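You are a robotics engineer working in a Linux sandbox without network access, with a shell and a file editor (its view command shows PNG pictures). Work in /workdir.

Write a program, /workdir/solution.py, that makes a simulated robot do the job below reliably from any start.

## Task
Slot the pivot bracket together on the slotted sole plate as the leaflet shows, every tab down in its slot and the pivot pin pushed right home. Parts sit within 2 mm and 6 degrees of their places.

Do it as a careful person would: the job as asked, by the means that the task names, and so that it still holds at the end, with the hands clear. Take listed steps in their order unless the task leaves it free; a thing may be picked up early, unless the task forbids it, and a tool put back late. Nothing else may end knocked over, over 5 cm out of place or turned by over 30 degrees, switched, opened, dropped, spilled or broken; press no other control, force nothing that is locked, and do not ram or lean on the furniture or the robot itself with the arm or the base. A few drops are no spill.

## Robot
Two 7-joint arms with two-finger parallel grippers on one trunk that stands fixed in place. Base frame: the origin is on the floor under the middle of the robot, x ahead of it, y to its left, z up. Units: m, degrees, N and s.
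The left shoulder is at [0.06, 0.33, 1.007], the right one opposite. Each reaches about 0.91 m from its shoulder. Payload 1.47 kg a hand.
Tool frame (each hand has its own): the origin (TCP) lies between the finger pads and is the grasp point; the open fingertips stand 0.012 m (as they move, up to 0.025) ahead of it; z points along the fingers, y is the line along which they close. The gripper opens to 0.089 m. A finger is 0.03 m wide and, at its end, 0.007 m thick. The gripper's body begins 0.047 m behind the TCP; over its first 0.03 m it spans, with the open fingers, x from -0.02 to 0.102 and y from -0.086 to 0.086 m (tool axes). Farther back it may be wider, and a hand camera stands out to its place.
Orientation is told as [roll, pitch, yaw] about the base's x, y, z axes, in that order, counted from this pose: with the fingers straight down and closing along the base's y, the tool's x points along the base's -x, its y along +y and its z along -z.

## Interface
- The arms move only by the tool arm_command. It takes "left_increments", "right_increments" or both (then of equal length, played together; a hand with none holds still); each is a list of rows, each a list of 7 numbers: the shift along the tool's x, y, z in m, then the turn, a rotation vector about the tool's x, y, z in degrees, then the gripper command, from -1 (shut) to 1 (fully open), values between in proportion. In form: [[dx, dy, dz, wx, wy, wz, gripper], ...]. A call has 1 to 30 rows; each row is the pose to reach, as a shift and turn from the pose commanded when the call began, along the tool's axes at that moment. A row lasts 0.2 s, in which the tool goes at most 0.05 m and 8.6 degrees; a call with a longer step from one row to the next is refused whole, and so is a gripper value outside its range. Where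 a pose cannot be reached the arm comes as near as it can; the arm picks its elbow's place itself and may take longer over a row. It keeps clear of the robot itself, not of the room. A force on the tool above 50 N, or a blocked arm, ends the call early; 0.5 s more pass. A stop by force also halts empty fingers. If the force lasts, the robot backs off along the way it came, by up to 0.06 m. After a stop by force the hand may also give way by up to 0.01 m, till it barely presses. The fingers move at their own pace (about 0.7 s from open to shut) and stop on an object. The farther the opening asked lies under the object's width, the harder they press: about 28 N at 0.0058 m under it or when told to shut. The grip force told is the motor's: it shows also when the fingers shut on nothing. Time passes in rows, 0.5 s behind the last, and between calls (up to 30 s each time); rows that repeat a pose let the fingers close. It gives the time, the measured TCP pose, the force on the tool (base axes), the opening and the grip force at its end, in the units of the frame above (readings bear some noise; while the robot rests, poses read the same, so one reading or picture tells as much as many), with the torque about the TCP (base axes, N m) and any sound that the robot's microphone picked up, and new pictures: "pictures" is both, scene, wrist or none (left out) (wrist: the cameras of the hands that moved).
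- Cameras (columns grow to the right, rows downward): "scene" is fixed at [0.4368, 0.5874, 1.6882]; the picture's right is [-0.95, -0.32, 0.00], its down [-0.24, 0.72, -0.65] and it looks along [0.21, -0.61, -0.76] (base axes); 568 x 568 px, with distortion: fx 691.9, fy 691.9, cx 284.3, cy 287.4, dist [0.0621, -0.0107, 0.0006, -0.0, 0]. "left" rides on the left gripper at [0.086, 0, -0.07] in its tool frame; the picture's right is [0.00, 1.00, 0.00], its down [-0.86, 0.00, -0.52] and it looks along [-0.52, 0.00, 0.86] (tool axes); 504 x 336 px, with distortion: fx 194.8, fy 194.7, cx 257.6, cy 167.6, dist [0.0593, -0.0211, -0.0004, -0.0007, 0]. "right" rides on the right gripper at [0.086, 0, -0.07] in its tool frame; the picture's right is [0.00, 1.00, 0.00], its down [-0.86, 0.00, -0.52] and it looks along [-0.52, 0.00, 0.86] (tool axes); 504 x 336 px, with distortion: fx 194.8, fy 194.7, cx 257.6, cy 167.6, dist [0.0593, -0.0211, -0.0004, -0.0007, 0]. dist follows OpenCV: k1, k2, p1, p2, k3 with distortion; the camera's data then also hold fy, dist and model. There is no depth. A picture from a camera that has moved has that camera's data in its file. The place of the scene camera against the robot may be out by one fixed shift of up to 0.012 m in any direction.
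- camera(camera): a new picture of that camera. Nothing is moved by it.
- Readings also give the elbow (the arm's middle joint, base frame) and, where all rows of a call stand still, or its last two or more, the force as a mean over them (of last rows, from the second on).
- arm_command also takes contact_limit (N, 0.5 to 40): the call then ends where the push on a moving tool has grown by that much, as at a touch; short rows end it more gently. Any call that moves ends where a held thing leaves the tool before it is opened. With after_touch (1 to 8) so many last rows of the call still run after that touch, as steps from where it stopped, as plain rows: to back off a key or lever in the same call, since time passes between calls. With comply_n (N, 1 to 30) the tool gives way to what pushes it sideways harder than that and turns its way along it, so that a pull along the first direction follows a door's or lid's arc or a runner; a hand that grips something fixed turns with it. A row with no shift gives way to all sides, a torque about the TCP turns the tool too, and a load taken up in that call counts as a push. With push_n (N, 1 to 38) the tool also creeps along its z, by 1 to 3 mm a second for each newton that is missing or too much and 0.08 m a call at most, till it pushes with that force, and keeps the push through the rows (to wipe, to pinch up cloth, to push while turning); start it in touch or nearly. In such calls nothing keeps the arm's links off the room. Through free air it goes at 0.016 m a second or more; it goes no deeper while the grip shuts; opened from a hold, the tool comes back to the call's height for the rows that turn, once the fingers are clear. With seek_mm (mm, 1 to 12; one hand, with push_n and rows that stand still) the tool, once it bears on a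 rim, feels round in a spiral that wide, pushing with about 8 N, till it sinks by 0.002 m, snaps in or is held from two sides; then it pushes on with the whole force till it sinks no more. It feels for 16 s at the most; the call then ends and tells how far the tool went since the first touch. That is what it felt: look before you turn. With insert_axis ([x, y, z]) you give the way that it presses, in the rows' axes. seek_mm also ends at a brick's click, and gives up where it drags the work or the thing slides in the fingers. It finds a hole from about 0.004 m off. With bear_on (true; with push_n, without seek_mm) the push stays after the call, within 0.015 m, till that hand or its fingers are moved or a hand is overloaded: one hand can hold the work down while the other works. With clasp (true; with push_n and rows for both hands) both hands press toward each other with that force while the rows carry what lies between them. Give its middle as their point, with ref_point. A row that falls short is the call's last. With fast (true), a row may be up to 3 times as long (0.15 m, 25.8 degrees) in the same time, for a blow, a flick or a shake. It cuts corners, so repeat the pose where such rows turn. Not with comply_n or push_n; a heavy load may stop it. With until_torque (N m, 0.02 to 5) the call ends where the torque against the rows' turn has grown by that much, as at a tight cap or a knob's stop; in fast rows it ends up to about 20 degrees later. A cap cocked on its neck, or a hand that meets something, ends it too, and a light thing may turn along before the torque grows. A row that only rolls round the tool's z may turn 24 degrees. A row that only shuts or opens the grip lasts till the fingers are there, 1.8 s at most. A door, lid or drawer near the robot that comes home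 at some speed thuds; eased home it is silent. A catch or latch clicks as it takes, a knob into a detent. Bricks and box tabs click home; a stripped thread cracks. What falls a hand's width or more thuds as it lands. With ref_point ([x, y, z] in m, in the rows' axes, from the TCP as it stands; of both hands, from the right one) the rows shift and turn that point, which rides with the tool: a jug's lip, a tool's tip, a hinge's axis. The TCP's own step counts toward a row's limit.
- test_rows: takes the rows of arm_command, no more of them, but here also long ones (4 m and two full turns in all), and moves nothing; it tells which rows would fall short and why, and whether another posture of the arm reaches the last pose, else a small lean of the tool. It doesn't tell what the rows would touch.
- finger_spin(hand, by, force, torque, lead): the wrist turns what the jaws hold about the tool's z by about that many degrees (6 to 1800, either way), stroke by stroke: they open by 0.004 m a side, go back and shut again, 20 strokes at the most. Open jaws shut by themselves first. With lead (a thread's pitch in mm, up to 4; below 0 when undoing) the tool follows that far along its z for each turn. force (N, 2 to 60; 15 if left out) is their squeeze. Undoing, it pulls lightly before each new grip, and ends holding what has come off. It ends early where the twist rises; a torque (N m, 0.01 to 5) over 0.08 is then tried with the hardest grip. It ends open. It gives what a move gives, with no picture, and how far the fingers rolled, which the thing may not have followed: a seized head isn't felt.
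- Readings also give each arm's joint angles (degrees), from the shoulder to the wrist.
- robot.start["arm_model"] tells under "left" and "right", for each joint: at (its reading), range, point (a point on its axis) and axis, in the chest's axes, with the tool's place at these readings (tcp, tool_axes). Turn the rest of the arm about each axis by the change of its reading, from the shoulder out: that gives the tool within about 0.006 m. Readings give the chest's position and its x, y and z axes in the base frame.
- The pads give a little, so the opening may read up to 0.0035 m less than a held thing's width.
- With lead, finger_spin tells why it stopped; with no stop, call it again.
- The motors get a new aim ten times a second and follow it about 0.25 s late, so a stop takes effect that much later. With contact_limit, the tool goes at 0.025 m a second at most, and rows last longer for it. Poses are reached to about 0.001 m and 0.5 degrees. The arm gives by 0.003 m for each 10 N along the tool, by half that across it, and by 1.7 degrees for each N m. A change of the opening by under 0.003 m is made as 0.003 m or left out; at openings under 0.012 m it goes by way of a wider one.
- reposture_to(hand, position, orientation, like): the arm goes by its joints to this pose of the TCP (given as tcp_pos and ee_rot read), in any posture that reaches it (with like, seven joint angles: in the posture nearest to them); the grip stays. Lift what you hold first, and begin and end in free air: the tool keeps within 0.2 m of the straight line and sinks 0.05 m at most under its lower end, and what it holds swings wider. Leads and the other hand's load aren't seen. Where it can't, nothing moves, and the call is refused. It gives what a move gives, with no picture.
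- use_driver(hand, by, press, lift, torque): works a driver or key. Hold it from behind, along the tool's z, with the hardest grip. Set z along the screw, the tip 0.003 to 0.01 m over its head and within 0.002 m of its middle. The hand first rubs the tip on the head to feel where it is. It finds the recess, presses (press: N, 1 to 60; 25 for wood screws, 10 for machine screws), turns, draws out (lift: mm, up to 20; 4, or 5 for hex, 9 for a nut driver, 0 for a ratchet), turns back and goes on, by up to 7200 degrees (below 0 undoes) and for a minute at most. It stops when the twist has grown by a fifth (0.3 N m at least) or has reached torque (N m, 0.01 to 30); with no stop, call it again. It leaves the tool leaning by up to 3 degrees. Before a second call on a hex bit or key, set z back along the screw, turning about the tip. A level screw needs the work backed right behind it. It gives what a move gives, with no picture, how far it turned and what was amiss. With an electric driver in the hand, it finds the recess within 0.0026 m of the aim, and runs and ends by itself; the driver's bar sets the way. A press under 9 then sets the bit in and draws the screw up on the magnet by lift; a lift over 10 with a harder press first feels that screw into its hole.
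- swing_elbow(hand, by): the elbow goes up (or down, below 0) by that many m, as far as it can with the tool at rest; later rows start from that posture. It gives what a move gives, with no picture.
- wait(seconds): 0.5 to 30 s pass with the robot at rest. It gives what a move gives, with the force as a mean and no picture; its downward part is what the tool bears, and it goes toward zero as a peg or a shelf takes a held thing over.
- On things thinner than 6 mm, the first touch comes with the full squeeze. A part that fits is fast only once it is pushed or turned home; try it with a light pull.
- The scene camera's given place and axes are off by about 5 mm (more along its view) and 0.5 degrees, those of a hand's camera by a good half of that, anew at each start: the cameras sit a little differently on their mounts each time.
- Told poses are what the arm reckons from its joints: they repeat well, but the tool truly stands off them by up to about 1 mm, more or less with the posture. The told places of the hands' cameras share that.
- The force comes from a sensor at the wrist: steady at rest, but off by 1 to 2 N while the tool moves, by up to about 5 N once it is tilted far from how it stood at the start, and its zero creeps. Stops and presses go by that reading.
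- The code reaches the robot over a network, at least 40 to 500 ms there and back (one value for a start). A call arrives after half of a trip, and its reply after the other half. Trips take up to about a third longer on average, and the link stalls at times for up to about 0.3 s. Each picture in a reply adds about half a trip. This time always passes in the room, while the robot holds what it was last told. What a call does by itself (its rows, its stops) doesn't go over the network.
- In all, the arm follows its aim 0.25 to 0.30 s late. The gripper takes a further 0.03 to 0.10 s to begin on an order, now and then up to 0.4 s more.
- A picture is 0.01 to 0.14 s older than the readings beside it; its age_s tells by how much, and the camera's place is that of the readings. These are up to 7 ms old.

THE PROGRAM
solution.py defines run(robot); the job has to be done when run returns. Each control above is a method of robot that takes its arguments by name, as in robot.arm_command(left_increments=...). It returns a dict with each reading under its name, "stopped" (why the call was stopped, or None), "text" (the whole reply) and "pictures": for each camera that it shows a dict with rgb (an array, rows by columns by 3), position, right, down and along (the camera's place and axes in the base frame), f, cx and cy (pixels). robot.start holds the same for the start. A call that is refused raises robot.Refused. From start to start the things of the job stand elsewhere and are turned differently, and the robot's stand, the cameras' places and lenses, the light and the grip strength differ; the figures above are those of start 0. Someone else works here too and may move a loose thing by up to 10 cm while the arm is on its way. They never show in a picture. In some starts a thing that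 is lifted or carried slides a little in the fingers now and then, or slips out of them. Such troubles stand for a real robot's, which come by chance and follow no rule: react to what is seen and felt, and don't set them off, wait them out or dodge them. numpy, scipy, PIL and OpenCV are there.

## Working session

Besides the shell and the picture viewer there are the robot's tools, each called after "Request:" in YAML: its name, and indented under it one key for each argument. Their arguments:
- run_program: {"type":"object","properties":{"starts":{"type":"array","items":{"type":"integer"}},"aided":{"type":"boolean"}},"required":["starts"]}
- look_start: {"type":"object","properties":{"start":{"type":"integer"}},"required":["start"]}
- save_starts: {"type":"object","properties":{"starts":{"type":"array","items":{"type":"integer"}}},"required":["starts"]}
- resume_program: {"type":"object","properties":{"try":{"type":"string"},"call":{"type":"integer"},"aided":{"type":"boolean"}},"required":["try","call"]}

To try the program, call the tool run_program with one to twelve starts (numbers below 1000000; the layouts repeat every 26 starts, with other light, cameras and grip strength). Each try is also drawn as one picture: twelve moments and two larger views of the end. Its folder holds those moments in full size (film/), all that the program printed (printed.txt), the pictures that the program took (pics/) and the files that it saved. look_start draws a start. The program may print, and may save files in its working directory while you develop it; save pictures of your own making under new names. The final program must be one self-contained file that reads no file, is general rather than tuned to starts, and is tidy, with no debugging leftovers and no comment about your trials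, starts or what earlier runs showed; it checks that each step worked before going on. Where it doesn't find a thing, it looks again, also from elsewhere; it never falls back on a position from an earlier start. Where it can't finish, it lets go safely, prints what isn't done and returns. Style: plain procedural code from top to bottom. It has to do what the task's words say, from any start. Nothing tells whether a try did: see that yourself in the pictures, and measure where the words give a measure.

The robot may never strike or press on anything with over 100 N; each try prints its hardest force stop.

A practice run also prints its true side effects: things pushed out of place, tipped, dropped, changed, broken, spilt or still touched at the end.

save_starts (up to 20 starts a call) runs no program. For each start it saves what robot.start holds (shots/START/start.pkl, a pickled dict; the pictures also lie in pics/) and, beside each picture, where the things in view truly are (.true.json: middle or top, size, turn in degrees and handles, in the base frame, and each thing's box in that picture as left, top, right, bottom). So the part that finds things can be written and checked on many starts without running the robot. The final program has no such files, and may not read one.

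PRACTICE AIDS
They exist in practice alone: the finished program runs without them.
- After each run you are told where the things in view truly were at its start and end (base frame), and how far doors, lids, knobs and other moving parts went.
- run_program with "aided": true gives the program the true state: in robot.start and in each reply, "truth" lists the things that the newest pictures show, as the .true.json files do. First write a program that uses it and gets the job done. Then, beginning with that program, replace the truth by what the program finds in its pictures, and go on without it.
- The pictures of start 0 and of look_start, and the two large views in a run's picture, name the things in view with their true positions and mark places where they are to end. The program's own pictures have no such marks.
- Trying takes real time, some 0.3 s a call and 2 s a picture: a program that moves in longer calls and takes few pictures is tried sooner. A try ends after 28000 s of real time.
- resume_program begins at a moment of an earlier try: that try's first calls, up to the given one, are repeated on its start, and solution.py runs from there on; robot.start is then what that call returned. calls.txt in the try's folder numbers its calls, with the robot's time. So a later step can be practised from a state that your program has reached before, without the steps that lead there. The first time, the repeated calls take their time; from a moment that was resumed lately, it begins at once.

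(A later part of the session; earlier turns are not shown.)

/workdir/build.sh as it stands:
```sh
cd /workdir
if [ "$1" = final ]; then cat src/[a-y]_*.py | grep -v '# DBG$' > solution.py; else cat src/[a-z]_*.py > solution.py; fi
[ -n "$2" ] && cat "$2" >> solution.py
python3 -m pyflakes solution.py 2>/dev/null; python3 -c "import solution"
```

View /workdir/runs/062_start342/film.png

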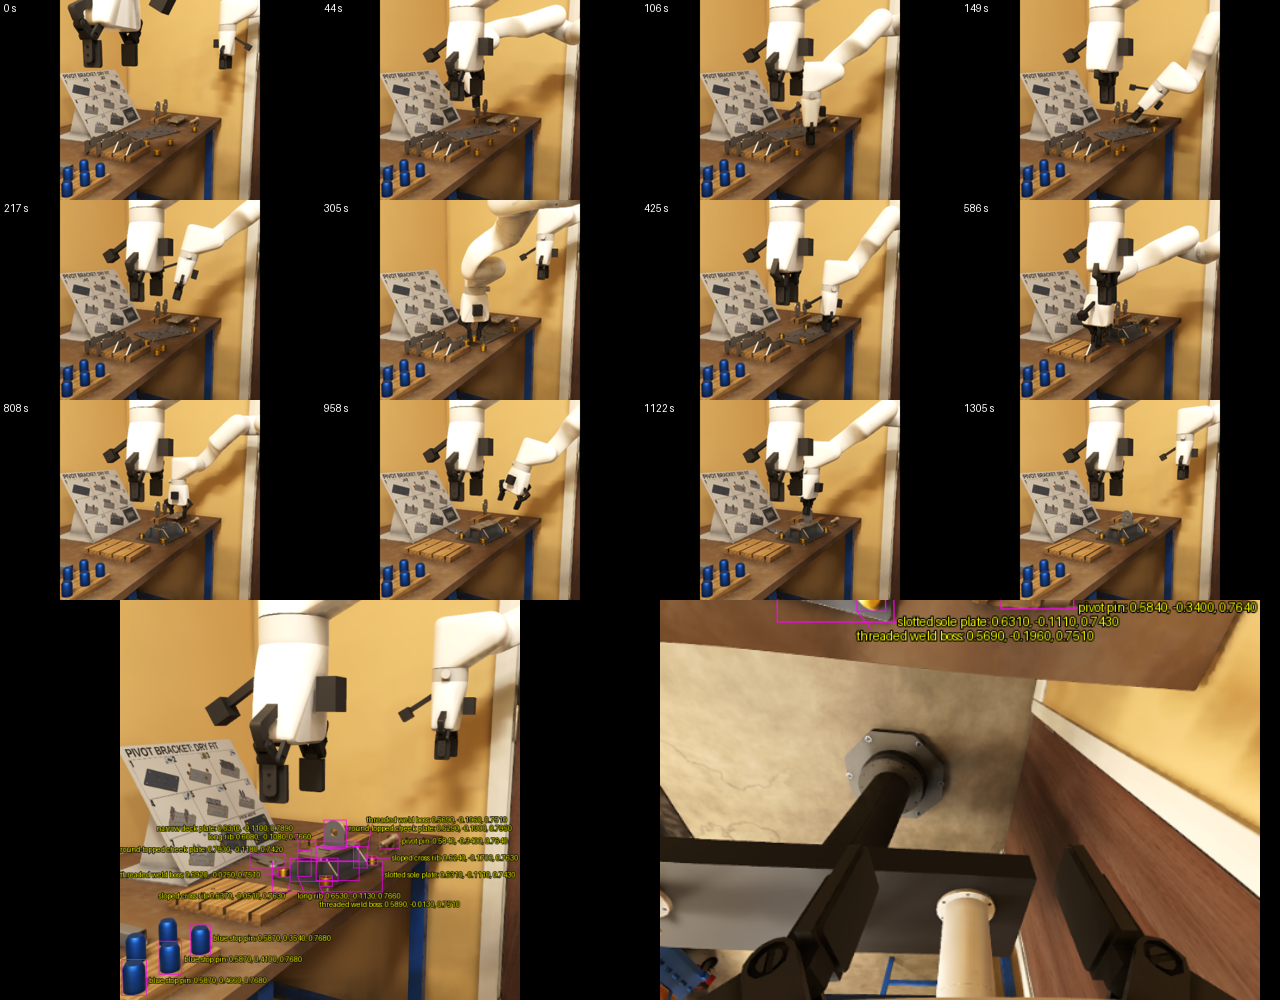

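View /workdir/v/a.png

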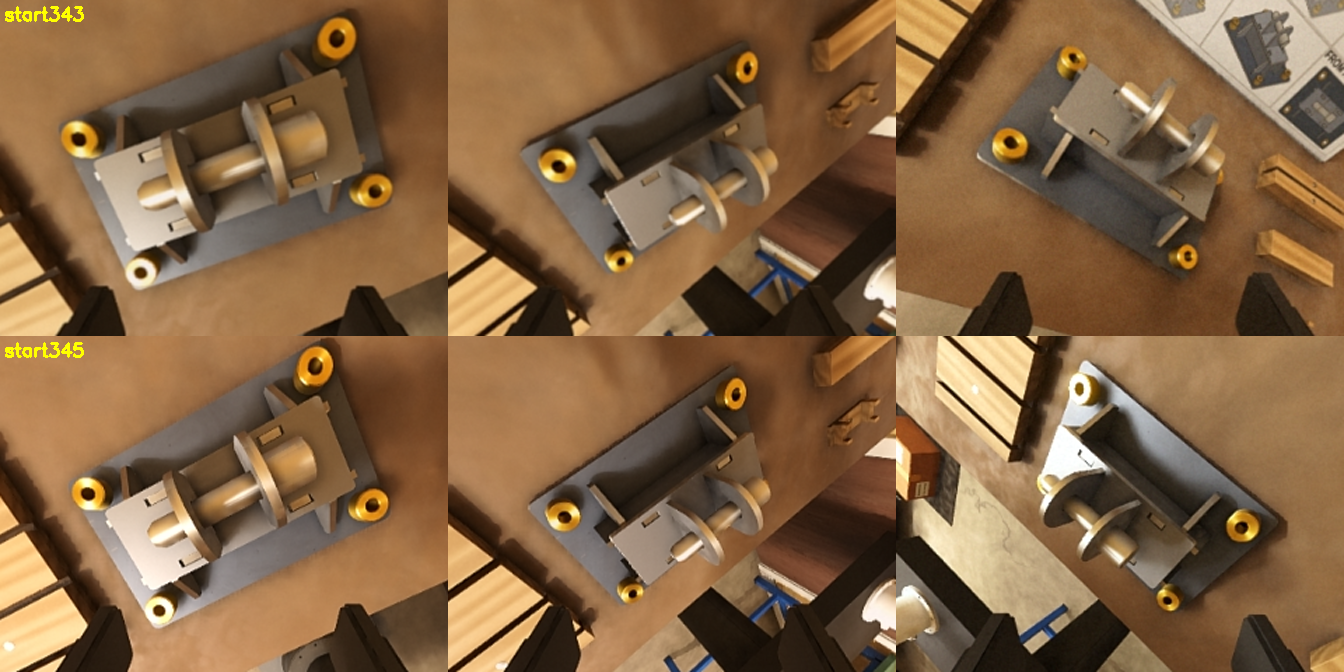

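```bash
cd /workdir && cat src/f_plan.py | cut -c1-220
```

```text
# ---------------------------------------------------------------- choosing a hold

PLAY = 0.012    # by which the fingers stand wider than the part that they come to or leave
# How far each part is lifted out of its rack, and how far short of its seat it is brought before it is felt in.
LIFTS = {"boss": 0.016, "long rib": 0.026, "cross rib": 0.026, "deck": 0.018, "cheek": 0.038, "pin": 0.026}
STANDOFFS = {"boss": 0.018, "long rib": 0.02, "cross rib": 0.055, "deck": 0.02, "cheek": 0.065, "pin": 0.074}


def make_hold(tips, width, cost, tilt=0, along=0, roll=0):
    """A hold from the pose of the fingertips in the part's frame.

    The tool leans by the tilt in the plane of its pads, and by the roll across it, so that they meet the part askew.
    """
    sin, cos = abs(np.sin(roll * DEG)), np.cos(roll * DEG)
    if width > 24:
        tips, width = tips @ turn(X, roll) @ at_mm(0, 0, width / 2 * sin), width * cos + 5 * sin
    else:
        tips = tips @ at_mm(0, 0, -8) @ turn(X, roll) @ at_mm(0, 0, 8)
    return dict(tool=tips @ turn(Y, tilt) @ shift(along * MM, 0, -finger_tip(width * MM)), cost=cost + abs(roll) / 10,
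                width=width * MM, least=(width - 2 - 10 * sin) * MM, opening=width * MM + PLAY + 0.015 * sin * (width == 5))


def with_snug(holds):
    """Each of these holds, and the same with the fingers opened less wide, for where other things are close."""
    return [variant for hold in holds
            for variant in (hold, dict(hold, opening=hold["width"] + 0.007, cost=hold["cost"] + 0.8))]


def usual_holds(name):
    most = {"boss": 50, "long rib": 30, "cross rib": 10, "deck": 15, "cheek": 35, "pin": 15}[name]
    for tilt in range(0, most + 1, 5):
        sin, tan = np.sin(tilt * DEG), np.tan(tilt * DEG)
        x, z, along, width = {"boss": (0, 2.5 + (15 - tilt / 5) * sin, tilt / 5, 24),
                              "long rib": (12 * tan, 14 + 15 * sin, 0, 5),
                              "cross rib": (10 * tan, 19 + 15 * sin, 0, 5),
                              "deck": (0, -12 - 5 * sin, 0, 60),
                              "cheek": (14 * tan, 14 + 15 * sin, 0, 5),
                              "pin": (18.5, -14, 0, 24)}[name]
        yield make_hold(at_mm(x, 0, z, 180 * (name == "pin")) @ DOWN, width, (tilt / 25) ** 2, tilt, along)


def edge_holds(name, depths=(7, 3.5, 1.7, 0.7), roll=0):
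    """Holds by the edges of a plate that lies on its face; the fingertips go so many mm past its middle plane."""
    places = {"long rib": [(0, 20, 0, 40), (39, 20, 0, 50), (-39, 20, 0, 50)],
              "cross rib": [(0, 20, 0, 40), (18, 20, 0, 40), (-18, 20, 0, 40)], "cheek": [(0, 12, 90, 52), (0, -18, 90, 30)],
              "deck": [(0, 0, 0, 60), (30, 0, 0, 60), (-30, 0, 0, 60)]}.get(name, [])
    face_on = at_mm(0, 0, 3) if name == "deck" else turn(X, 90)
    for (x, y, yaw, width), flip, depth, tilt in itertools.product(places, (0, 180), depths, (0, 15, -15, 30, -30, 42, -42)):
        cost = (tilt / 20) ** 2 + 1 + abs(x) / (20 if name == "deck" else 7) + (y < 0) / 2 - depth / 7 + (depth < 1)
        yield make_hold(face_on @ at_mm(x, y, -depth, yaw + flip) @ DOWN, width, cost, tilt, 15 * np.sign(tilt), roll)


def spare_holds(name, roll=0):
    """Holds for a part that lies astray: off its middle, less deep, from another side or by its edges."""
    for tilt in (0, 15, -15, 30, -30):
        rise, cost = 15 * abs(np.sin(tilt * DEG)), (tilt / 20) ** 2
        if name in ("long rib", "cross rib"):
            for x, over in itertools.product((0, 42, -42), (0, 180)) if abs(tilt) < 30 else ():
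                tips = at_mm(x, 0, 20) @ turn(X, over) @ at_mm(0, 0, rise - 6) @ DOWN
                yield make_hold(tips, 5, cost + 0.5 + abs(x) / 40 + over / 180, tilt, roll=roll)
        if name == "cheek":
            for z, side in itertools.product((16, -28), (75, -75)):
                yield make_hold(at_mm(0, 0, z) @ turn(Y, side + tilt) @ DOWN, 5, 1.5, roll=roll)
        if name == "pin":
            grips = ((18.5, 9, 24), (-20, 7, 16), (-38, 6, 16), (-56, 5, 16), (-66, 5, 16))
            for yaw, (x, depth, width) in itertools.product((180, 0), grips):
                yield make_hold(at_mm(x, 0, rise - depth, yaw) @ DOWN, width, cost + 1.5 - yaw / 180 + max(0, -x) / 40, tilt, roll=roll)
    yield from edge_holds(name, roll=roll)


def cramped_holds(tilt):
    """Holds in fine steps for a boss with this tilt that is far off or close to other things.

    One that has fallen can also be taken cornerwise; the pads then turn it, and end closer together.
    """
    middle, on_end = shift(MIDDLES["boss"]) @ turn(Y, -tilt), tilt in (0, 180)
    grips = [(0, yaw, 24) for yaw in ((0, 5, 10) if on_end else (0, 180))] + [(-2.5, 90, 20), (-2.5, 270, 20)] * (tilt == 90)
    grips += [(0, yaw, 28) for yaw in range(0, 360, 30) if yaw % 90 and not on_end]
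    leans = (-20, -10, *np.arange(0, 20, 2.5 if on_end else 10), *range(20, 61, 10))
    for lean, along, depth, (x, yaw, width) in itertools.product(leans, (0, 9, -9), (4.5, 0.5) if on_end else (8, 3), grips):
        rise = (15 - along * np.sign(lean)) * abs(np.sin(lean * DEG))
        if along * lean >= 0 and (on_end or rise < depth + 2):
            cost = (lean / 40) ** 2 + abs(along) / 12 + (8 - depth) / 10
            hold = make_hold(middle @ at_mm(x, 0, rise - depth, yaw) @ DOWN, width, cost, lean, along)
            yield dict(hold, least=0.014, cost=cost + 3) if width == 28 else hold


def holds(part):
    return [*usual_holds(part["name"]), *(spare_holds(part["name"]) if part["astray"] else ())]


def picking_holds(part):
    return with_snug(holds(part)) if part["astray"] else holds(part)


def before_seat(name, goal, distance):
    """The part's pose so far short of its goal: the pin goes in along its axis, all else from above."""
    return goal @ shift(distance * (X if name == "pin" else Z))


def room_cost(tool, opening, things):
    """How tight it is for the hand to come to this pose; infinite where it would touch something."""
    points = carry(tool, hand_points(opening))
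    room = fence_room(points)
    for back in (0, 0.015, 0.03, 0.05):
        room = min(room, clearance(points + back * way_up(tool), things, 0.008))
        if room < 0.0012:
            return np.inf
    return 2 * max(0, 1 - room / 0.006) ** 2


def cheapest(hand, poses, hold, way_out, things, since=None):
    """Of these poses of a part, the one in which the hand holds it most easily: (cost, pose).

    since: the tool pose from which the hand comes, without its wrist flipping over.
    """
    tools = [pose @ hold["tool"] for pose in poses]
    costs = [arm_cost(hand, [tool, way_out(pose) @ hold["tool"]]) if tilt_of(tool) > 118 else np.inf
             for pose, tool in zip(poses, tools)]
    best = (np.inf, 0)
    for k in np.argsort(costs):
        if costs[k] < best[0] and (since is None or tilt_of(since) > 160
                                   or all(wrist_and_elbow(hand, tool)[0] > 6 for tool in swing(hand, since, tools[k], 0))):
            cost = costs[k] + room_cost(tools[k], hold["opening"], things)
            if cost < best[0] and clearance(carry(tools[k], hand_points(hold["width"])), things, 0.002) > 0.0005:
                best = (cost, k)
    return best[0], poses[best[1]]


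def best_pick(hand, part, hold, poses=None, since=None):
    """(cost, pose of the part) for taking it with this hold; a hold that has failed more than once costs more."""
    cost, pose = cheapest(hand, poses or twins(part["name"], part["pose"]), hold,
                          lambda pose: raised(pose, LIFTS[part["name"]]), others_than(part), since)
    failures = sum(tried == hand and np.less(apart(tool, hold["tool"]), (0.01, 12)).all() for tried, tool in part["tries"])
    return cost + 2 * max(0, failures - 1), pose


def best_goal(hand, part, hold, goals, since=None):
    name = part["name"]
    if name == "pin" and hold["width"] < 0.02 and is_on_plate(goals[0][:3, 3]):    # it goes in only when held by its head
        return np.inf, goals[0]
    return cheapest(hand, [twin for goal in goals for twin in twins(name, goal)], hold,
                    lambda pose: before_seat(name, pose, STANDOFFS[name]), others_than(part), since)


def ways_to(part, goals, choices=None):
    """For each goal, the easiest way to bring the part there with one hand, or None."""
    best = [None] * len(goals)
    for hold, hand in itertools.product(sorted(choices or picking_holds(part), key=lambda hold: hold["cost"]), HANDS):
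        bounds = np.array([way["cost"] if way else np.inf for way in best])
        if (hold["cost"] < bounds).any():
            cost, pose = best_pick(hand, part, hold)
            cost += hold["cost"]
            for n in np.flatnonzero(cost < bounds):
                last, goal = best_goal(hand, part, hold, [goals[n]], pose @ hold["tool"])
                if cost + last < bounds[n]:
                    best[n] = dict(cost=cost + last, part=part, hand=hand, hold=hold, pose=pose, goal=goal)
    return [way and dict(way, cost=way["cost"] + 3 * apart(way["pose"], way["goal"])[0]) for way in best]


def easiest(ways):
    return min(filter(None, ways), key=lambda way: way["cost"], default=None)


def shared_ways(parts, goals):
    """Ways (or None) that share the goals out, so that no part is left with too hard a one."""
    ways = [ways_to(part, goals) for part in parts]
    costs = np.reshape([[way["cost"] ** 2 if way else 1e4 for way in row] for row in ways], (len(parts), len(goals)))
    return [ways[row][col] for row, col in zip(*linear_sum_assignment(costs))]


def hands_apart(give, take):
    """Whether one hand can come to its hold on a part, and the other then leave its own, without touching."""
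    giver, taker = (carry(hold["tool"], hand_points(hold["opening"])) for hold in (give, take))
    ways = [-take["tool"][:3, 2], give["tool"][:3, 2]]
    tree = cKDTree(giver)
    return all(tree.query(taker[::2] + back * way, distance_upper_bound=0.008)[0].min() > 0.008
               for way in ways for back in (0, 0.015, 0.03, 0.05))


def meeting_poses(giver, part, give, take):
    """(cost, pose of the part) for the places at which the hands can meet over the bench, leaning toward each other."""
    a, b = give["tool"][:3, 2], take["tool"][:3, 2]
    across, down = unit(a - b) * (1 if giver == "right" else -1), unit(a + b)
    attitude = frame(np.array([Y, -Z, -X]).T @ np.array([across, down, np.cross(across, down)]))
    for aside, yaw, out, height in itertools.product((0, 0.1), (0, 25, -25), (0, 20), (0.08, 0.11, 0.14, 0.17)):
        pose = (shift(0.62, sole_pose()[1, 3] + aside, state["bench"] + height) @ turn(Z, yaw) @ turn(Y, -out)
                @ attitude @ shift(-MIDDLES[part["name"]]))
        yield 5 * height + sum(arm_cost(hand, [pose @ hold["tool"], pose @ hold["tool"] @ shift(0, 0, -0.08)])
                               for hand, hold in ((giver, give), (other_hand(giver), take))), pose


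def is_open(name, goal):
    """Whether no loose part lies where one of this kind is to go."""
    strays = [(SHAPES[part["name"]], part["pose"]) for part in state["things"]
              if part["astray"] and part["known"] and part["seat"] is None and part["name"] != name]
    return all(distances(carry(before_seat(name, goal, back), outline(name)), strays, 0.004).min() > 0.003
               for back in np.arange(0, STANDOFFS[name] + 0.02, 0.01))


def relay_way(part, goals, picks=None):
    """The easiest way to lift a part with one hand and to hand it to the other, which seats it; or None."""
    name, things, best = part["name"], others_than(part), None
    picks = picks or {hand: [(hold, *best_pick(hand, part, hold)) for hold in picking_holds(part)] for hand in HANDS}
    puts = {hand: [(hold, *best_goal(other_hand(hand), part, hold, goals)) for hold in holds(part)] for hand in picks}
    pairs = [(give["cost"] + first + take["cost"] + last, hand, give, pose, take, goal) for hand in picks
             for give, first, pose in picks[hand] for take, last, goal in puts[hand] if first + last < np.inf]
    for cost, hand, give, pose, take, goal in sorted(pairs, key=lambda pair: pair[0]):
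        for twin in twins(name, np.eye(4)) if not best or cost + 0.4 < best["cost"] else ():
            turned = dict(take, tool=twin @ take["tool"])
            if not -0.75 < give["tool"][:3, 2] @ turned["tool"][:3, 2] < 0.6 or not hands_apart(give, turned):
                continue
            for more, meeting in sorted(meeting_poses(hand, part, give, turned), key=lambda entry: entry[0]):
                if cost + more < (best["cost"] if best else np.inf) and all(
                        clearance(carry(meeting @ hold["tool"], hand_points(hold["opening"])), things) > 0.025
                        for hold in (give, turned)):
                    best = dict(cost=cost + more, part=part, hand=hand, hold=give, pose=pose, meeting=meeting,
                                second=turned, goal=goal @ twin)
    return best


def free_spots(part, allowed=lambda spot: True, count=4):
    """The nearest spots on the bench with room to set the part down and to take it again."""
    others, room = others_than(part), 0.035
    spots = [np.array([x, y, state["bench"]]) for x in np.arange(0.55, 0.76 if part["name"] == "boss" else 0.8, 0.02)
             for y in sole_pose()[1, 3] + np.arange(-0.26, 0.27, 0.02)]
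    spots.sort(key=lambda spot: np.linalg.norm(spot - part["pose"][:3, 3]) + 0.5 * spot[0])
    return list(itertools.islice((spot for spot in spots if allowed(spot) and spot[1] > state["side_fence"] + 0.16
                                  and distances(spot + np.outer([0.005, 0.02], Z), others, room).min() >= room), count))


def free_places(part, attitude):
    """Poses in which a part can be left on the bench when it is tilted like the attitude, the roomiest first."""
    name, others = part["name"], others_than(part)
    places = [resting(name, spot, turn(Z, yaw) @ attitude) for spot in free_spots(part, count=150) for yaw in range(0, 360, 30)]
    points = [carry(place, outline(name)[::4]) for place in places]
    rooms = np.array([min(distances(placed, others, 0.035).min(), placed[:, 0].min() - 0.49, fence_room(placed) + 0.01)
                      for placed in points])
    return [places[k] for k in np.argsort(-rooms, kind="stable") if rooms[k] > 0.009]


def fetching_way(boss, allowed=lambda spot: True):
    """The easiest way to bring an upright boss to a free spot on the bench, or None."""
    goals = [resting_boss(spot, 0, 0) for spot in free_spots(boss, allowed)]
    return easiest(ways_to(boss, goals)) or easiest(ways_to(boss, goals, with_snug(cramped_holds(0))))


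def tipping_way(boss, new_tilt, spots, yaws=range(0, 360, 15)):
    """The easiest way to take a fallen boss and to set it on one of the spots with a new tilt, or None."""
    tilt, best = tilt_of(boss["pose"]), None
    poses = twins("boss", boss["pose"]) if tilt > 179 else [boss["pose"]]
    goals = [resting_boss(spot, yaw, new_tilt) for spot in spots for yaw in yaws]
    heights = np.array([carry(resting_boss(np.zeros(3), 0, either), MIDDLES["boss"])[2] for either in (tilt, new_tilt)])
    for lean, flip, hand in itertools.product(sorted(range(-55, 56, 5), key=abs), (0, 180), HANDS):
        leans = np.array([lean, lean - tilt + new_tilt])
        depth = min(0.007, *((heights - 0.0018 - 0.015 * np.abs(np.sin(leans * DEG))) / np.cos(leans * DEG)))
        cost = np.square(leans / 40).sum()
        if not goals or np.abs(leans).max() > 55 or depth < -0.003 or best and cost > best["cost"]:
            continue
        hold = make_hold(shift(MIDDLES["boss"]) @ turn(Y, lean - tilt) @ turn(Z, flip) @ DOWN @ shift(0, 0, depth), 24, cost)
        first, pose = best_pick(hand, boss, hold, poses)
        if first < np.inf:
            last, goal = best_pick(hand, boss, hold, goals, pose @ hold["tool"])
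            if cost + first + last < (best["cost"] if best else np.inf):
                best = dict(cost=cost + first + last, part=boss, hand=hand, hold=hold, pose=pose, goal=goal)
    return best


def standing_way(boss):
    """The next step in standing a fallen boss up, or None.

    One that is upside down is first tipped until it topples; one that cannot be tipped where it is, is first moved.
    """
    pose, tilt, spots = boss["pose"], round(tilt_of(boss["pose"])), free_spots(boss, count=30)
    new_tilts = [112] if tilt > 135 else [0] + [90] * (tilt != 90)
    for new_tilt in new_tilts:
        way = tipping_way(boss, new_tilt, spots[:4]) or tipping_way(boss, new_tilt, spots[4::4])
        if way:
            return way
    choices = [hold for hold in with_snug(cramped_holds(tilt)) if any(best_pick(hand, boss, hold)[0] < np.inf for hand in HANDS)]
    second_best = None
    for spot, yaw in itertools.product(spots if choices else (), (180, 150, 210, 120, 240)):
        goal = boss["pose"] = resting_boss(spot, yaw, tilt)
        onward = tipping_way(boss, new_tilts[0], spots[:4])
        boss["pose"] = pose
        way = onward and onward["cost"] < (4 if second_best else 7) and ways_to(boss, [goal], choices)[0]
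        if way and onward["cost"] < 4:
            return way
        second_best = second_best or way or None
    return second_best
```

```bash
cd /workdir && cat dev.py; cat mkres.py mkres2.py; ls runs/062_start342/pics | sed 's/.json//;s/.png//' | uniq | tail -40 | tr '\n' ' '
```

```text
import numpy as np, cv2, json, pickle
def loadpic(png):
    d=json.load(open(png[:-4]+'.json'))
    for k in ('position','right','down','along','dist'): d[k]=np.array(d[k],float)
    d['rgb']=cv2.imread(png)[:,:,::-1].copy()
    return d
def KR(p):
    K=np.array([[p['f'],0,p['cx']],[0,p.get('fy',p['f']),p['cy']],[0,0,1]])
    R=np.array([p['right'],p['down'],p['along']],float)
    u,_,vt=np.linalg.svd(R)
    return K,u@vt
def proj(p,P):
    K,R=KR(p); P=np.asarray(P,float); sh=P.shape[:-1]
    Q=(P.reshape(-1,3)-p['position'])@R.T
    x,y=Q[:,0]/Q[:,2],Q[:,1]/Q[:,2]; k1,k2,p1,p2,k3=p['dist']; r2=x*x+y*y
    g=1+k1*r2+k2*r2*r2+k3*r2**3
    xd=x*g+2*p1*x*y+p2*(r2+2*x*x); yd=y*g+p1*(r2+2*y*y)+2*p2*x*y
    return np.stack([K[0,0]*xd+K[0,2],K[1,1]*yd+K[1,2]],-1).reshape(sh+(2,))
def rays(p,uv):
    K,R=KR(p)
    n=cv2.undistortPointsIter(np.asarray(uv,float).reshape(-1,1,2),K,p['dist'],None,None,(3,50,1e-10)).reshape(-1,2)
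    d=np.c_[n,np.ones(len(n))]@R
    return d/np.linalg.norm(d,axis=1)[:,None]
def onz(p,uv,z):
    d=rays(p,uv); return p['position']+d*((z-p['position'][2])/d[:,2])[:,None]
def rect(p,o,ex,ey,w,h,res):
    u,v=np.meshgrid((np.arange(int(w/res))+.5)*res-w/2,(np.arange(int(h/res))+.5)*res-h/2)
    P=np.asarray(o)+u[...,None]*np.asarray(ex)+v[...,None]*np.asarray(ey)
    m=proj(p,P).astype(np.float32)
    return cv2.remap(p['rgb'],m[...,0],m[...,1],cv2.INTER_CUBIC)
def save(n,im): cv2.imwrite(n,np.ascontiguousarray(im[:,:,::-1]) if im.ndim==3 else im)
def load(*names):
    import glob,types
    m=types.ModuleType('sol'); src=''.join(open(f).read() for f in sorted(glob.glob('/workdir/src/*.py')) if not names or f.split('/')[-1][0] in names)
    open('/tmp/_all.py','w').write(src); exec(compile(src,'/tmp/_all.py','exec'),m.__dict__); return m
def overlay(m,view,things,k=3,mask=False,others=()):
    im=view['rgb'].astype(np.uint8).copy()
    if mask: im[~view['free']]=im[~view['free']]//2+np.array([0,0,100],np.uint8)
    im=cv2.resize(im,None,fx=k,fy=k,interpolation=cv2.INTER_CUBIC)
    for i,(shape,pose) in enumerate(things):
        P,T=m.visible_edges(view,shape,pose,[t for j,t in enumerate(things) if j!=i]+list(others))
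        if len(P):
            for u,v in m.project(view,m.carry(pose,P))[0]: cv2.circle(im,(int(((u+.5)*k-.5)*16),int(((v+.5)*k-.5)*16)),16,(0,255,0),-1,cv2.LINE_AA,4)
    return im
np.set_printoptions(precision=2,suppress=True,linewidth=170)
def views_of(m,run):
    out=[]
    with open(f'/workdir/runs/{run}/views.pkl','rb') as f:
        while True:
            try: d=pickle.load(f)
            except EOFError: break
            d['rgb']=d['rgb'].astype(np.float32); d['tone']=16*np.sqrt(d['rgb']+12); d['free']=np.ones(d['rgb'].shape[:2],bool); m.mask_lumps(d,d['tool'],m.gripper_lumps(d['gap'])[:7]); out.append(d)
    return out
class Fake:
    def __init__(s,n): s.start=pickle.load(open(f'/workdir/shots/{n%26}/start.pkl','rb'))
def truth(n): return json.load(open(f'/workdir/shots/{n%26}/pics/000_scene.true.json'))['things']

def fake_world(m,n):
    """state from the truth of layout n"""
    m.begin(Fake(n)); T=truth(n); S=m.state
    g=lambda nm:[t for t in T if t['name']==nm]
    t=g('slotted sole plate')[0]; m.add_thing('sole',m.flat_pose(*t['centre'][:2],0.746,t['yaw']))
    d=g('narrow deck plate')[0]; o=d['centre'][1]+0.29
    for name,pose in (('rib rack',m.flat_pose(.685,.195+o,.74,-90)),('deck',m.flat_pose(.67,-.29+o,.762,-90)),('cheek rack',m.flat_pose(.765,-.29+o,.74,-90)),('pin',m.flat_pose(.584,-.312+o,.764,-90))):
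        m.add_thing(name,pose)
        for p,pl in m.WITH_IT[name]: m.add_thing(p,pose@pl)
    for t in g('threaded weld boss'): m.add_thing('boss',m.flat_pose(*t['centre'][:2],0.745,0))
    S['far_fence']=max(.82,*(t['pose'][0,3]+.03 for t in S['things'])); S['side_fence']=-.29+o-.23
    return o
CENTRE={'boss':(0,0,5),'long rib':(0,0,20),'cross rib':(0,0,17.5),'deck':(0,0,3),'cheek':(0,0,3),'pin':(-20.75,0,0),'sole':(0,0,-3)}
def true_near(v,name,p):
    c=[t for t in v['truth'] or [] if name in t['name'] and 'stop' not in t['name']]
    return min(c,key=lambda t:np.linalg.norm(np.array(t['centre'])-p)) if c else None
def held_errors(m,V):
    for k,v in enumerate(V):
        for h,(n,q) in v['held'].items():
            if h!=v['hand']: continue
            P=v['tool']@q; c=m.carry(P,np.array(CENTRE[n])*1e-3); t=true_near(v,n,c)
            S=[x for x in v['things'] if x['name']=='sole'][0]['pose']; cs=m.carry(S,np.array(CENTRE['sole'])*1e-3); ts=true_near(v,'sole',cs)
            if t: print(k,round(v['t']),n,h,'true-est',(np.array(t['centre'])-c)@P[:3,:3]*1e3,'tilt',t.get('tilt'),'| sole',(np.array(ts['centre'])-cs)*1e3 if ts else None)
def six(a,b):
    from scipy.spatial.transform import Rotation as R
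    p=np.linalg.inv(a)@b; return np.round(np.r_[p[:3,3]*1e3,R.from_matrix(p[:3,:3]).as_rotvec(degrees=True)],2)
_load=load
def load(*n):
    m=_load(*n); m.six=six; return m
def restore(m,run,k=-1):
    V=views_of(m,run); v=V[k]; m.begin(Fake(int(run.split('start')[1]))); S=m.state
    S['things']=[dict({'moves':0,'laid_out':t['pose']@m.shift(0,0,1)},**dict(t,tries=[])) for t in v['things']]; S['bench']=v['bench']; S.update({a:b for a,b in v['extra'].items() if a!='grip'}); S['side_fence']=min([t['pose'][1,3]-.23 for t in S['things'] if t['name']=='cheek rack']+[0])
    return V
def pic_views(m,run):
    """views of a final-build run, from its pics"""
    import glob
    out=[]
    for p in sorted(glob.glob(f'/workdir/runs/{run}/pics/*.png'),key=lambda p:int(p.split('/')[-1].split('_')[0])):
        n,h=p.split('/')[-1][:-4].split('_')
        if int(n)==0: continue
        v=m.make_view(loadpic(p)); tool=v['pose']@m.inverse(m.MOUNT)
        v.update(hand=h,tool=tool,call=int(n)); m.mask_lumps(v,tool,m.gripper_lumps(.089)[:7]); out.append(v)
    return out
def rebuild(m,run,sole,seated):
    """state of a final-build run from its pics; sole=(x,y,yaw); seated = {name: [seat indices]}"""
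    m.begin(Fake(int(run.split('start')[1]))); S=m.state; V=pic_views(m,run)
    P=m.search(m.SHAPES['sole'],V[:8],.746,m.BENCH_AREA,180,1)[0]
    P=m.calibrate(V[:16],P)
    for v in V: v['pose']=v['tool']@S['mount'][v['hand']]
    S['bench']=P[2,3]-.006; m.add_thing('sole',P)
    for name in ("rib rack", "deck", "cheek rack", "pin"):
        pose=m.levelled(m.find_level(name,V[:16]),S['bench']+m.STANDS[name]); m.add_thing(name,pose)
        for o,pl in m.WITH_IT[name]: m.add_thing(o,pose@pl)
    for k in range(4): m.add_thing('boss',P)
    S['side_fence']=m.things_named('cheek rack')[0]['pose'][1,3]-.23
    for n,ks in seated.items():
        for t,k in zip(m.things_named(n),ks): t['seat']=m.SEATS[n][k]
    m.put_sole(m.flat_pose(sole[0],sole[1],P[2,3],sole[2])); S.update(plate_near=True,bosses_were_in=True)
    return V
def dump(m,name): pickle.dump({k:v for k,v in m.state.items() if k in('things','bench','side_fence','far_fence','plate_near','bosses_were_in','mount')},open(f'/workdir/v/{name}.pkl','wb'))
def undump(m,name): m.begin(Fake(0)); m.state.update(pickle.load(open(f'/workdir/v/{name}.pkl','rb')))
"""usage: mkres.py RUN LOOK snippet.py  -> solution.py that restores the state of that look and runs snippet's run2()"""
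import sys,pickle,base64,os,numpy as np
run,k=sys.argv[1],int(sys.argv[2])
V=[]
with open(f'/workdir/runs/{run}/views.pkl','rb') as f:
    while True:
        try: V.append(pickle.load(f))
        except EOFError: break
v=V[k]; mount={}
for w in V[:k+1]: mount[w['hand']]=np.linalg.inv(w['tool'])@w['pose']
for w in V[16:]: mount[w['hand']]=np.linalg.inv(w['tool'])@w['pose']
n=int(run.split('start')[1])
st=pickle.load(open(f'/workdir/shots/{n%26}/start.pkl','rb'))
S=dict(things=v['things'],bench=v['bench'],mount=mount,held=v['held'],arm_model=st['arm_model'],opening=v.get('opening'),extra=v.get('extra',{}))
os.system('sh /workdir/build.sh')
open('/workdir/solution.py','a').write('''
import base64
_S=_pk.loads(base64.b64decode(%r))
def run(robot):
    robot.start.setdefault("arm_model", _S["arm_model"]); robot.start.setdefault("chest position", [0,0,1.007])
    for h in HANDS:
        if h+"_tcp_pos" not in robot.start: robot.start.update(robot.wait(seconds=0.5))
    begin(robot)
    state.update(things=[dict({"moves": 0, "laid_out": t["pose"] @ shift(0, 0, 1)}, **dict(t, tries=[])) for t in _S["things"]], bench=_S["bench"], mount=_S["mount"], **_S["extra"])
    state["side_fence"] = things_named("cheek rack")[0]["pose"][1, 3] - 0.23
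    for h in HANDS: state["opening"][h] = _S["opening"][h] if _S["opening"] else finger_gap(h)
    for h,(n,q) in _S["held"].items():
        c=[t for t in things_named(n) if t["seat"] is None]
        state["held"][h]=(next((t for t in c if t.get("in hand")), c[0]),q); state["opening"][h]=0
    run2()
'''%base64.b64encode(pickle.dumps(S))+open(sys.argv[3]).read())
t=v['t']; best=None
for line in open(f'/workdir/runs/{run}/calls.txt'):
    p=line.split()
    if 'camera' in line and p and p[0].rstrip(':.').isdigit():
        print(line.strip()[:90]) if any(abs(float(x)-t)<2.5 for x in __import__('re').findall(r'\d+\.\d+',line)[:1]) else None
"""usage: mkres2.py DUMP snippet.py -> solution.py that restores a dumped state and runs the snippet's run2()"""
import sys,pickle,base64,os
S=pickle.load(open(f'/workdir/v/{sys.argv[1]}.pkl','rb')); n=int(sys.argv[1].split('start')[1])
model=pickle.load(open(f'/workdir/shots/{n%26}/start.pkl','rb'))['arm_model']
os.system('sh /workdir/build.sh')
open('/workdir/solution.py','a').write('''
import base64
_S,_M=_pk.loads(base64.b64decode(%r))
def run(robot):
    robot.start.setdefault("arm_model", _M); robot.start.setdefault("chest position", [0,0,1.007])
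    if "left_tcp_pos" not in robot.start or "right_tcp_pos" not in robot.start: robot.start.update(robot.wait(seconds=0.5))
    begin(robot); state.update(_S)
    run2()
'''%base64.b64encode(pickle.dumps((S,model)))+open(sys.argv[2]).read())
618_right 621_right 623_right 625_right 627_right 630_right 632_right 634_right 636_right 641_left 643_left 645_left 649_right 652_right 654_right 658_right 668_right 702_left 704_right 710_right 714_left 716_left 720_right 722_right 724_right 726_right 730_right 732_right 734_right 736_right 738_right 740_right 743_right 745_right 747_right 749_right 751_right 753_right 755_right 757_right 
```

```bash
cd /workdir && cat src/e_search.py | cut -c1-220; awk 'NR>=600' runs/062_start342/calls.txt | grep -v camera | cut -c1-110 | tail -42
```

```text
# ---------------------------------------------------------------- finding again what has fallen or been moved

def free_seats(name):
    taken = [part["seat"] for part in things_named(name) if part["seat"] is not None]
    return [seat for seat in SEATS[name] if all(apart(seat, other)[0] > 0.01 for other in taken)]


def is_on_plate(point):
    return bool(np.all(np.abs(carry(inverse(sole_pose()), point)[:2]) < (0.12, 0.08)))


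def lose(part):
    part.update(known=False, seat=None)


def note_pose(part, pose):
    """Notes where a lost part was found, and whether that is in its rack or in one of its seats."""
    name = part["name"]
    part.update(pose=pose, known=True, astray=True)
    state["far_fence"] = max(state["far_fence"], middle_of(part)[0] + 0.025)
    for place in twins(name, part["laid_out"]) if name != "boss" else ():
        distance, angle = apart(place, pose)
        if distance < 0.003 and angle < 5:
            part["pose"] = place
    for seat in [twin for seat in free_seats(name) for twin in twins(name, seat)]:
        distance, angle = apart(sole_pose() @ seat, pose)
        if distance < 0.0022 and angle < (10 if name == "boss" else 4):
            part.update(pose=sole_pose() @ seat, seat=seat)


def fit_work(views):
    """The pose in which close views show the sole plate with all that is seated on it."""
    built = [thing for thing in state["things"] if thing["name"] == "sole" or thing["seat"] is not None]
    shape = [body for thing in built for body in moved(SHAPES[thing["name"]], inverse(sole_pose()) @ thing["pose"])]
    others = others_than(*built) + [(SHAPES[part["name"]], held_pose(hand)) for hand, (part, _) in state["held"].items()]
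    found = fit(shape, sole_pose(), views, (6, 6, 1, 0.1, 0.1, 3), (5, 3, 2, 1.5, 1.2), others)
    print("   sole fit", round(found["match"], 2), found["count"], six(sole_pose(), found["pose"]))  # DBG
    if found["match"] < 0.4:
        raise RuntimeError("the sole plate is not where it was")
    return found["pose"]


def check_work():
    """Looks at the work from all round: notes where the plate lies, and which parts have left their seats."""
    sole = things_named("sole")[0]
    views = close_views(sole["pose"][:3, 3] + 0.01 * Z)
    found = fit(SHAPES["sole"], sole["pose"], views, (10, 10, 0.3, 0, 0, 5), (9, 6, 4, 2.5, 1.5), others_than(sole))
    pose = found["pose"] if found["match"] > 0.4 else find_or_look_again("sole", overview())
    put_sole(levelled(min(twins("sole", pose), key=lambda twin: apart(twin, sole["pose"])[1]), sole["pose"][2, 3]))
    seated = [part for name in NEEDED for part in things_named(name) if part["seat"] is not None]
    for part in seated:
        found = fit(SHAPES[part["name"]], part["pose"], views, (2, 2, 2, 1, 1, 1), (3, 2, 1.5), others_than(part))
        print("   still", part["name"], round(found["match"], 2), found["count"], six(part["pose"], found["pose"]))  # DBG
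        off = (found["pose"] - part["pose"])[:3, 3]
        in_place = found["match"] > 0.42 and np.linalg.norm(off) < 0.0032 and off[2] < 0.002
        if part["name"] in ("boss", seated[-1]["name"]) and found["count"] > 40 and not in_place:
            lose(part)
    state["work_in_doubt"] = False


def boss_pose(views, point):
    """How the boss near this point lies, or None where there is none."""
    others, floors = others_than(), np.array([state["bench"]] + [sole_pose()[2, 3]] * is_on_plate(point))
    fits = []
    for floor, tilt in itertools.product(floors, BOSS_TILTS):
        attitude, slack = resting_boss(np.zeros(3), 0, tilt), (5, 5, 0.7, 0, 0, 20 * bool(tilt % 180))
        shape = moved(SHAPES["boss"], attitude)
        starts = [flat_pose(*point[:2], floor, yaw) for yaw in range(0, 360, 30 if tilt % 180 else 360)]
        found = best_fit(shape, starts, views, slack, others, (6, 4, 2.5, 1.5))
        starts = [found["pose"] @ turn(Z, yaw) @ shift(0.003 * way) for yaw in (0, 180) for way in (0 * X, X, -X, Y, -Y)]
        found = best_fit(shape, starts, views, slack, others, (3, 2, 1.5, 1.2))
        fits.append(dict(found, pose=found["pose"] @ attitude))
    pose = max(fits, key=lambda found: found["match"] * found["count"] ** 0.15)["pose"]
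    found = fit(SHAPES["boss"], pose, views, ANY_WAY, (3, 2, 1.5, 1.2), others)
    pose = found["pose"]
    print("  boss seen", [(round(float(f["match"]), 2), f["count"]) for f in fits], np.round(pose[:3, 3], 3), round(tilt_of(pose)), round(found["match"], 2), found["count"])  # DBG
    if found["match"] < 0.45:
        return None
    tilt = min(BOSS_TILTS, key=lambda usual: abs(usual - tilt_of(pose)))
    tilt = tilt if abs(tilt - tilt_of(pose)) < 9 else tilt_of(pose)
    yaw, middle = np.arctan2(pose[1, 2], pose[0, 2]) / DEG, carry(pose, MIDDLES["boss"])
    lowest = middle[2] - carry(resting_boss(np.zeros(3), 0, tilt), MIDDLES["boss"])[2]
    floor = floors[np.abs(floors - lowest).argmin()]
    return resting_boss(np.r_[middle[:2], floor if abs(floor - lowest) < 0.003 else lowest], yaw, tilt)


def find_boss_again(boss):
    """Where a lost boss lies: first it is sought round its last place, then all over the bench."""
    def is_new(pose):
        return pose is not None and all(np.linalg.norm((carry(pose, MIDDLES["boss"]) - middle_of(other))[:2]) > 0.014
                                        for other in things_named("boss") if other["known"])

    last = middle_of(boss)
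    for spin in (None, 0, -45, 45):
        views = close_views(last) if spin is None else overview(spin)
        poses = find_bosses(views, [other for other in others_than() if other[0] is not SHAPES["boss"]])
        for pose in filter(is_new, poses):
            point = carry(pose, MIDDLES["boss"])
            near = spin is None and np.linalg.norm(point - last) < 0.05
            pose = boss_pose(views if near else close_views(point), point)
            if is_new(pose):
                return pose
    return None


def part_pose(part, views, spot):
    """The best fit of a lost rib, deck, cheek or pin to these views of a spot, however it lies; or None."""
    name, others, bench = part["name"], others_than(), state["bench"]
    points, tangents = edge_cloud(views, np.r_[spot[:2] - 0.16, bench - 0.004], np.r_[spot[:2] + 0.16, bench + 0.125])
    new = ((points[:, 2] > bench + 0.0025) & (distances(points, others, 0.003) > 0.0025) & (points[:, 1] < BENCH_AREA[1][1])
           & (points[:, 0] < state["far_fence"] + 0.05 + 0.55 * (points[:, 2] - bench)))
    starts = [part["pose"]]
    if new.sum() > 50:
        starts += cloud_poses(SHAPES[name] + PIN_PLAN * (name == "pin"), points[new], tangents[new], bench)
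    centre, fits = shift((outline(name).min(0) + outline(name).max(0)) / 2), []
    for _ in range(2):
        fits += [fit(SHAPES[name], pose, views, (6, 6, 6, 10, 10, 10), (5, 3, 2, 1.5, 1.2), others) for pose in starts]
        fits = sorted((found for found in fits if found["count"] > 30 * len(views) and all(
            np.linalg.norm(carry(found["pose"], MIDDLES[name]) - middle_of(other)) > 0.006
            for other in things_named(name) if other["known"])), key=lambda found: -found["match"])
        starts = [found["pose"] @ centre @ change @ inverse(centre) for found in fits[:2]
                  for change in (turn(X, 180), turn(Z, 180), *(shift(0.004 * way) for way in (X, -X, Y, -Y, Z, -Z)))]
    print("  part seen", name, np.round(spot[:2], 2), len(views), new.sum(), [round(float(f["match"]), 2) for f in fits[:8]], fits and (fits[0]["count"], np.round(carry(fits[0]["pose"], MIDDLES[name]), 3), round(tilt_of(
    return fits[0] if fits else None


def right_way_up(name, pose):
    """The deck is the same on both faces, and the pin all round."""
    if name == "deck" and pose[2, 2] < 0:
        return pose @ shift(2 * MIDDLES[name]) @ turn(X, 180)
    if name == "pin":
        return pose @ turn(X, np.arctan2(-pose[2, 1], pose[2, 2]) / DEG)
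    return pose


def find_part_again(part):
    """Where a lost part lies: first it is sought round its last place, then all over the bench."""
    last, level = middle_of(part), state["bench"] + 0.015
    spots = [np.array([x, y, level]) for x in (0.6, 0.78) for y in np.arange(state["side_fence"] + 0.16, 0.36, 0.2)]
    for spot in [np.r_[last[:2], level]] + sorted(spots, key=lambda spot: np.linalg.norm(spot - last)):
        found = part_pose(part, close_views(spot), spot)
        if found and found["match"] > 0.4:
            middle = carry(found["pose"], MIDDLES[part["name"]])
            if found["match"] < 0.55 or np.linalg.norm(middle - spot) > 0.07:
                found = part_pose(dict(part, pose=found["pose"]), close_views(middle, 8), middle)
            if found and found["match"] > 0.47:
                return right_way_up(part["name"], found["pose"])
    return None


def find_again(part):
    """Looks for a lost part and notes where it lies; whether it was found."""
    pose = find_boss_again(part) if part["name"] == "boss" else find_part_again(part)
    if pose is not None:
        note_pose(part, pose)
    return pose is not None
640 1127.7 s arm_command
641 1128.5 s arm_command
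642 1129.3 s arm_command
643 1130.1 s arm_command
644 1130.9 s arm_command
645 1131.8 s arm_command
646 1132.6 s arm_command
647 1138.8 s arm_command
649 1144.2 s arm_command
651 1145.5 s arm_command
652 1146.3 s arm_command
653 1147.1 s arm_command
654 1148.4 s arm_command
655 1149.6 s arm_command
657 1151.0 s arm_command
658 1152.7 s reposture_to
659 1157.0 s arm_command
661 1159.4 s arm_command
663 1160.8 s arm_command
664 1164.1 s reposture_to
665 1168.1 s arm_command
667 1171.6 s arm_command
669 1174.3 s arm_command
671 1179.5 s arm_command
673 1206.9 s arm_command
674 1209.8 s arm_command
676 1214.8 s arm_command
678 1217.2 s arm_command
680 1220.5 s arm_command
682 1223.9 s arm_command
684 1229.2 s arm_command
686 1246.4 s arm_command
687 1249.1 s arm_command
689 1251.0 s arm_command
691 1256.2 s arm_command
693 1258.8 s arm_command
695 1262.7 s arm_command
697 1265.1 s arm_command
699 1267.0 s arm_command
701 1270.2 s arm_command
703 1301.5 s arm_command
704 1304.7 s reposture_to
```

```bash
cd /workdir && cat > q.py <<'E'
import cv2,numpy as np
ims=[]
for n in ('623_right','627_right','634_right','641_left','645_left','652_right','730_right','740_right','757_right'):
    im=cv2.imread(f'runs/062_start342/pics/{n}.png'); cv2.putText(im,n,(4,20),0,.6,(0,255,255),2); ims.append(im)
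cv2.imwrite('v/a.png',np.vstack([np.hstack(ims[k:k+3]) for k in (0,3,6)]))
E
python3 q.py
```

```text
(no output)
```

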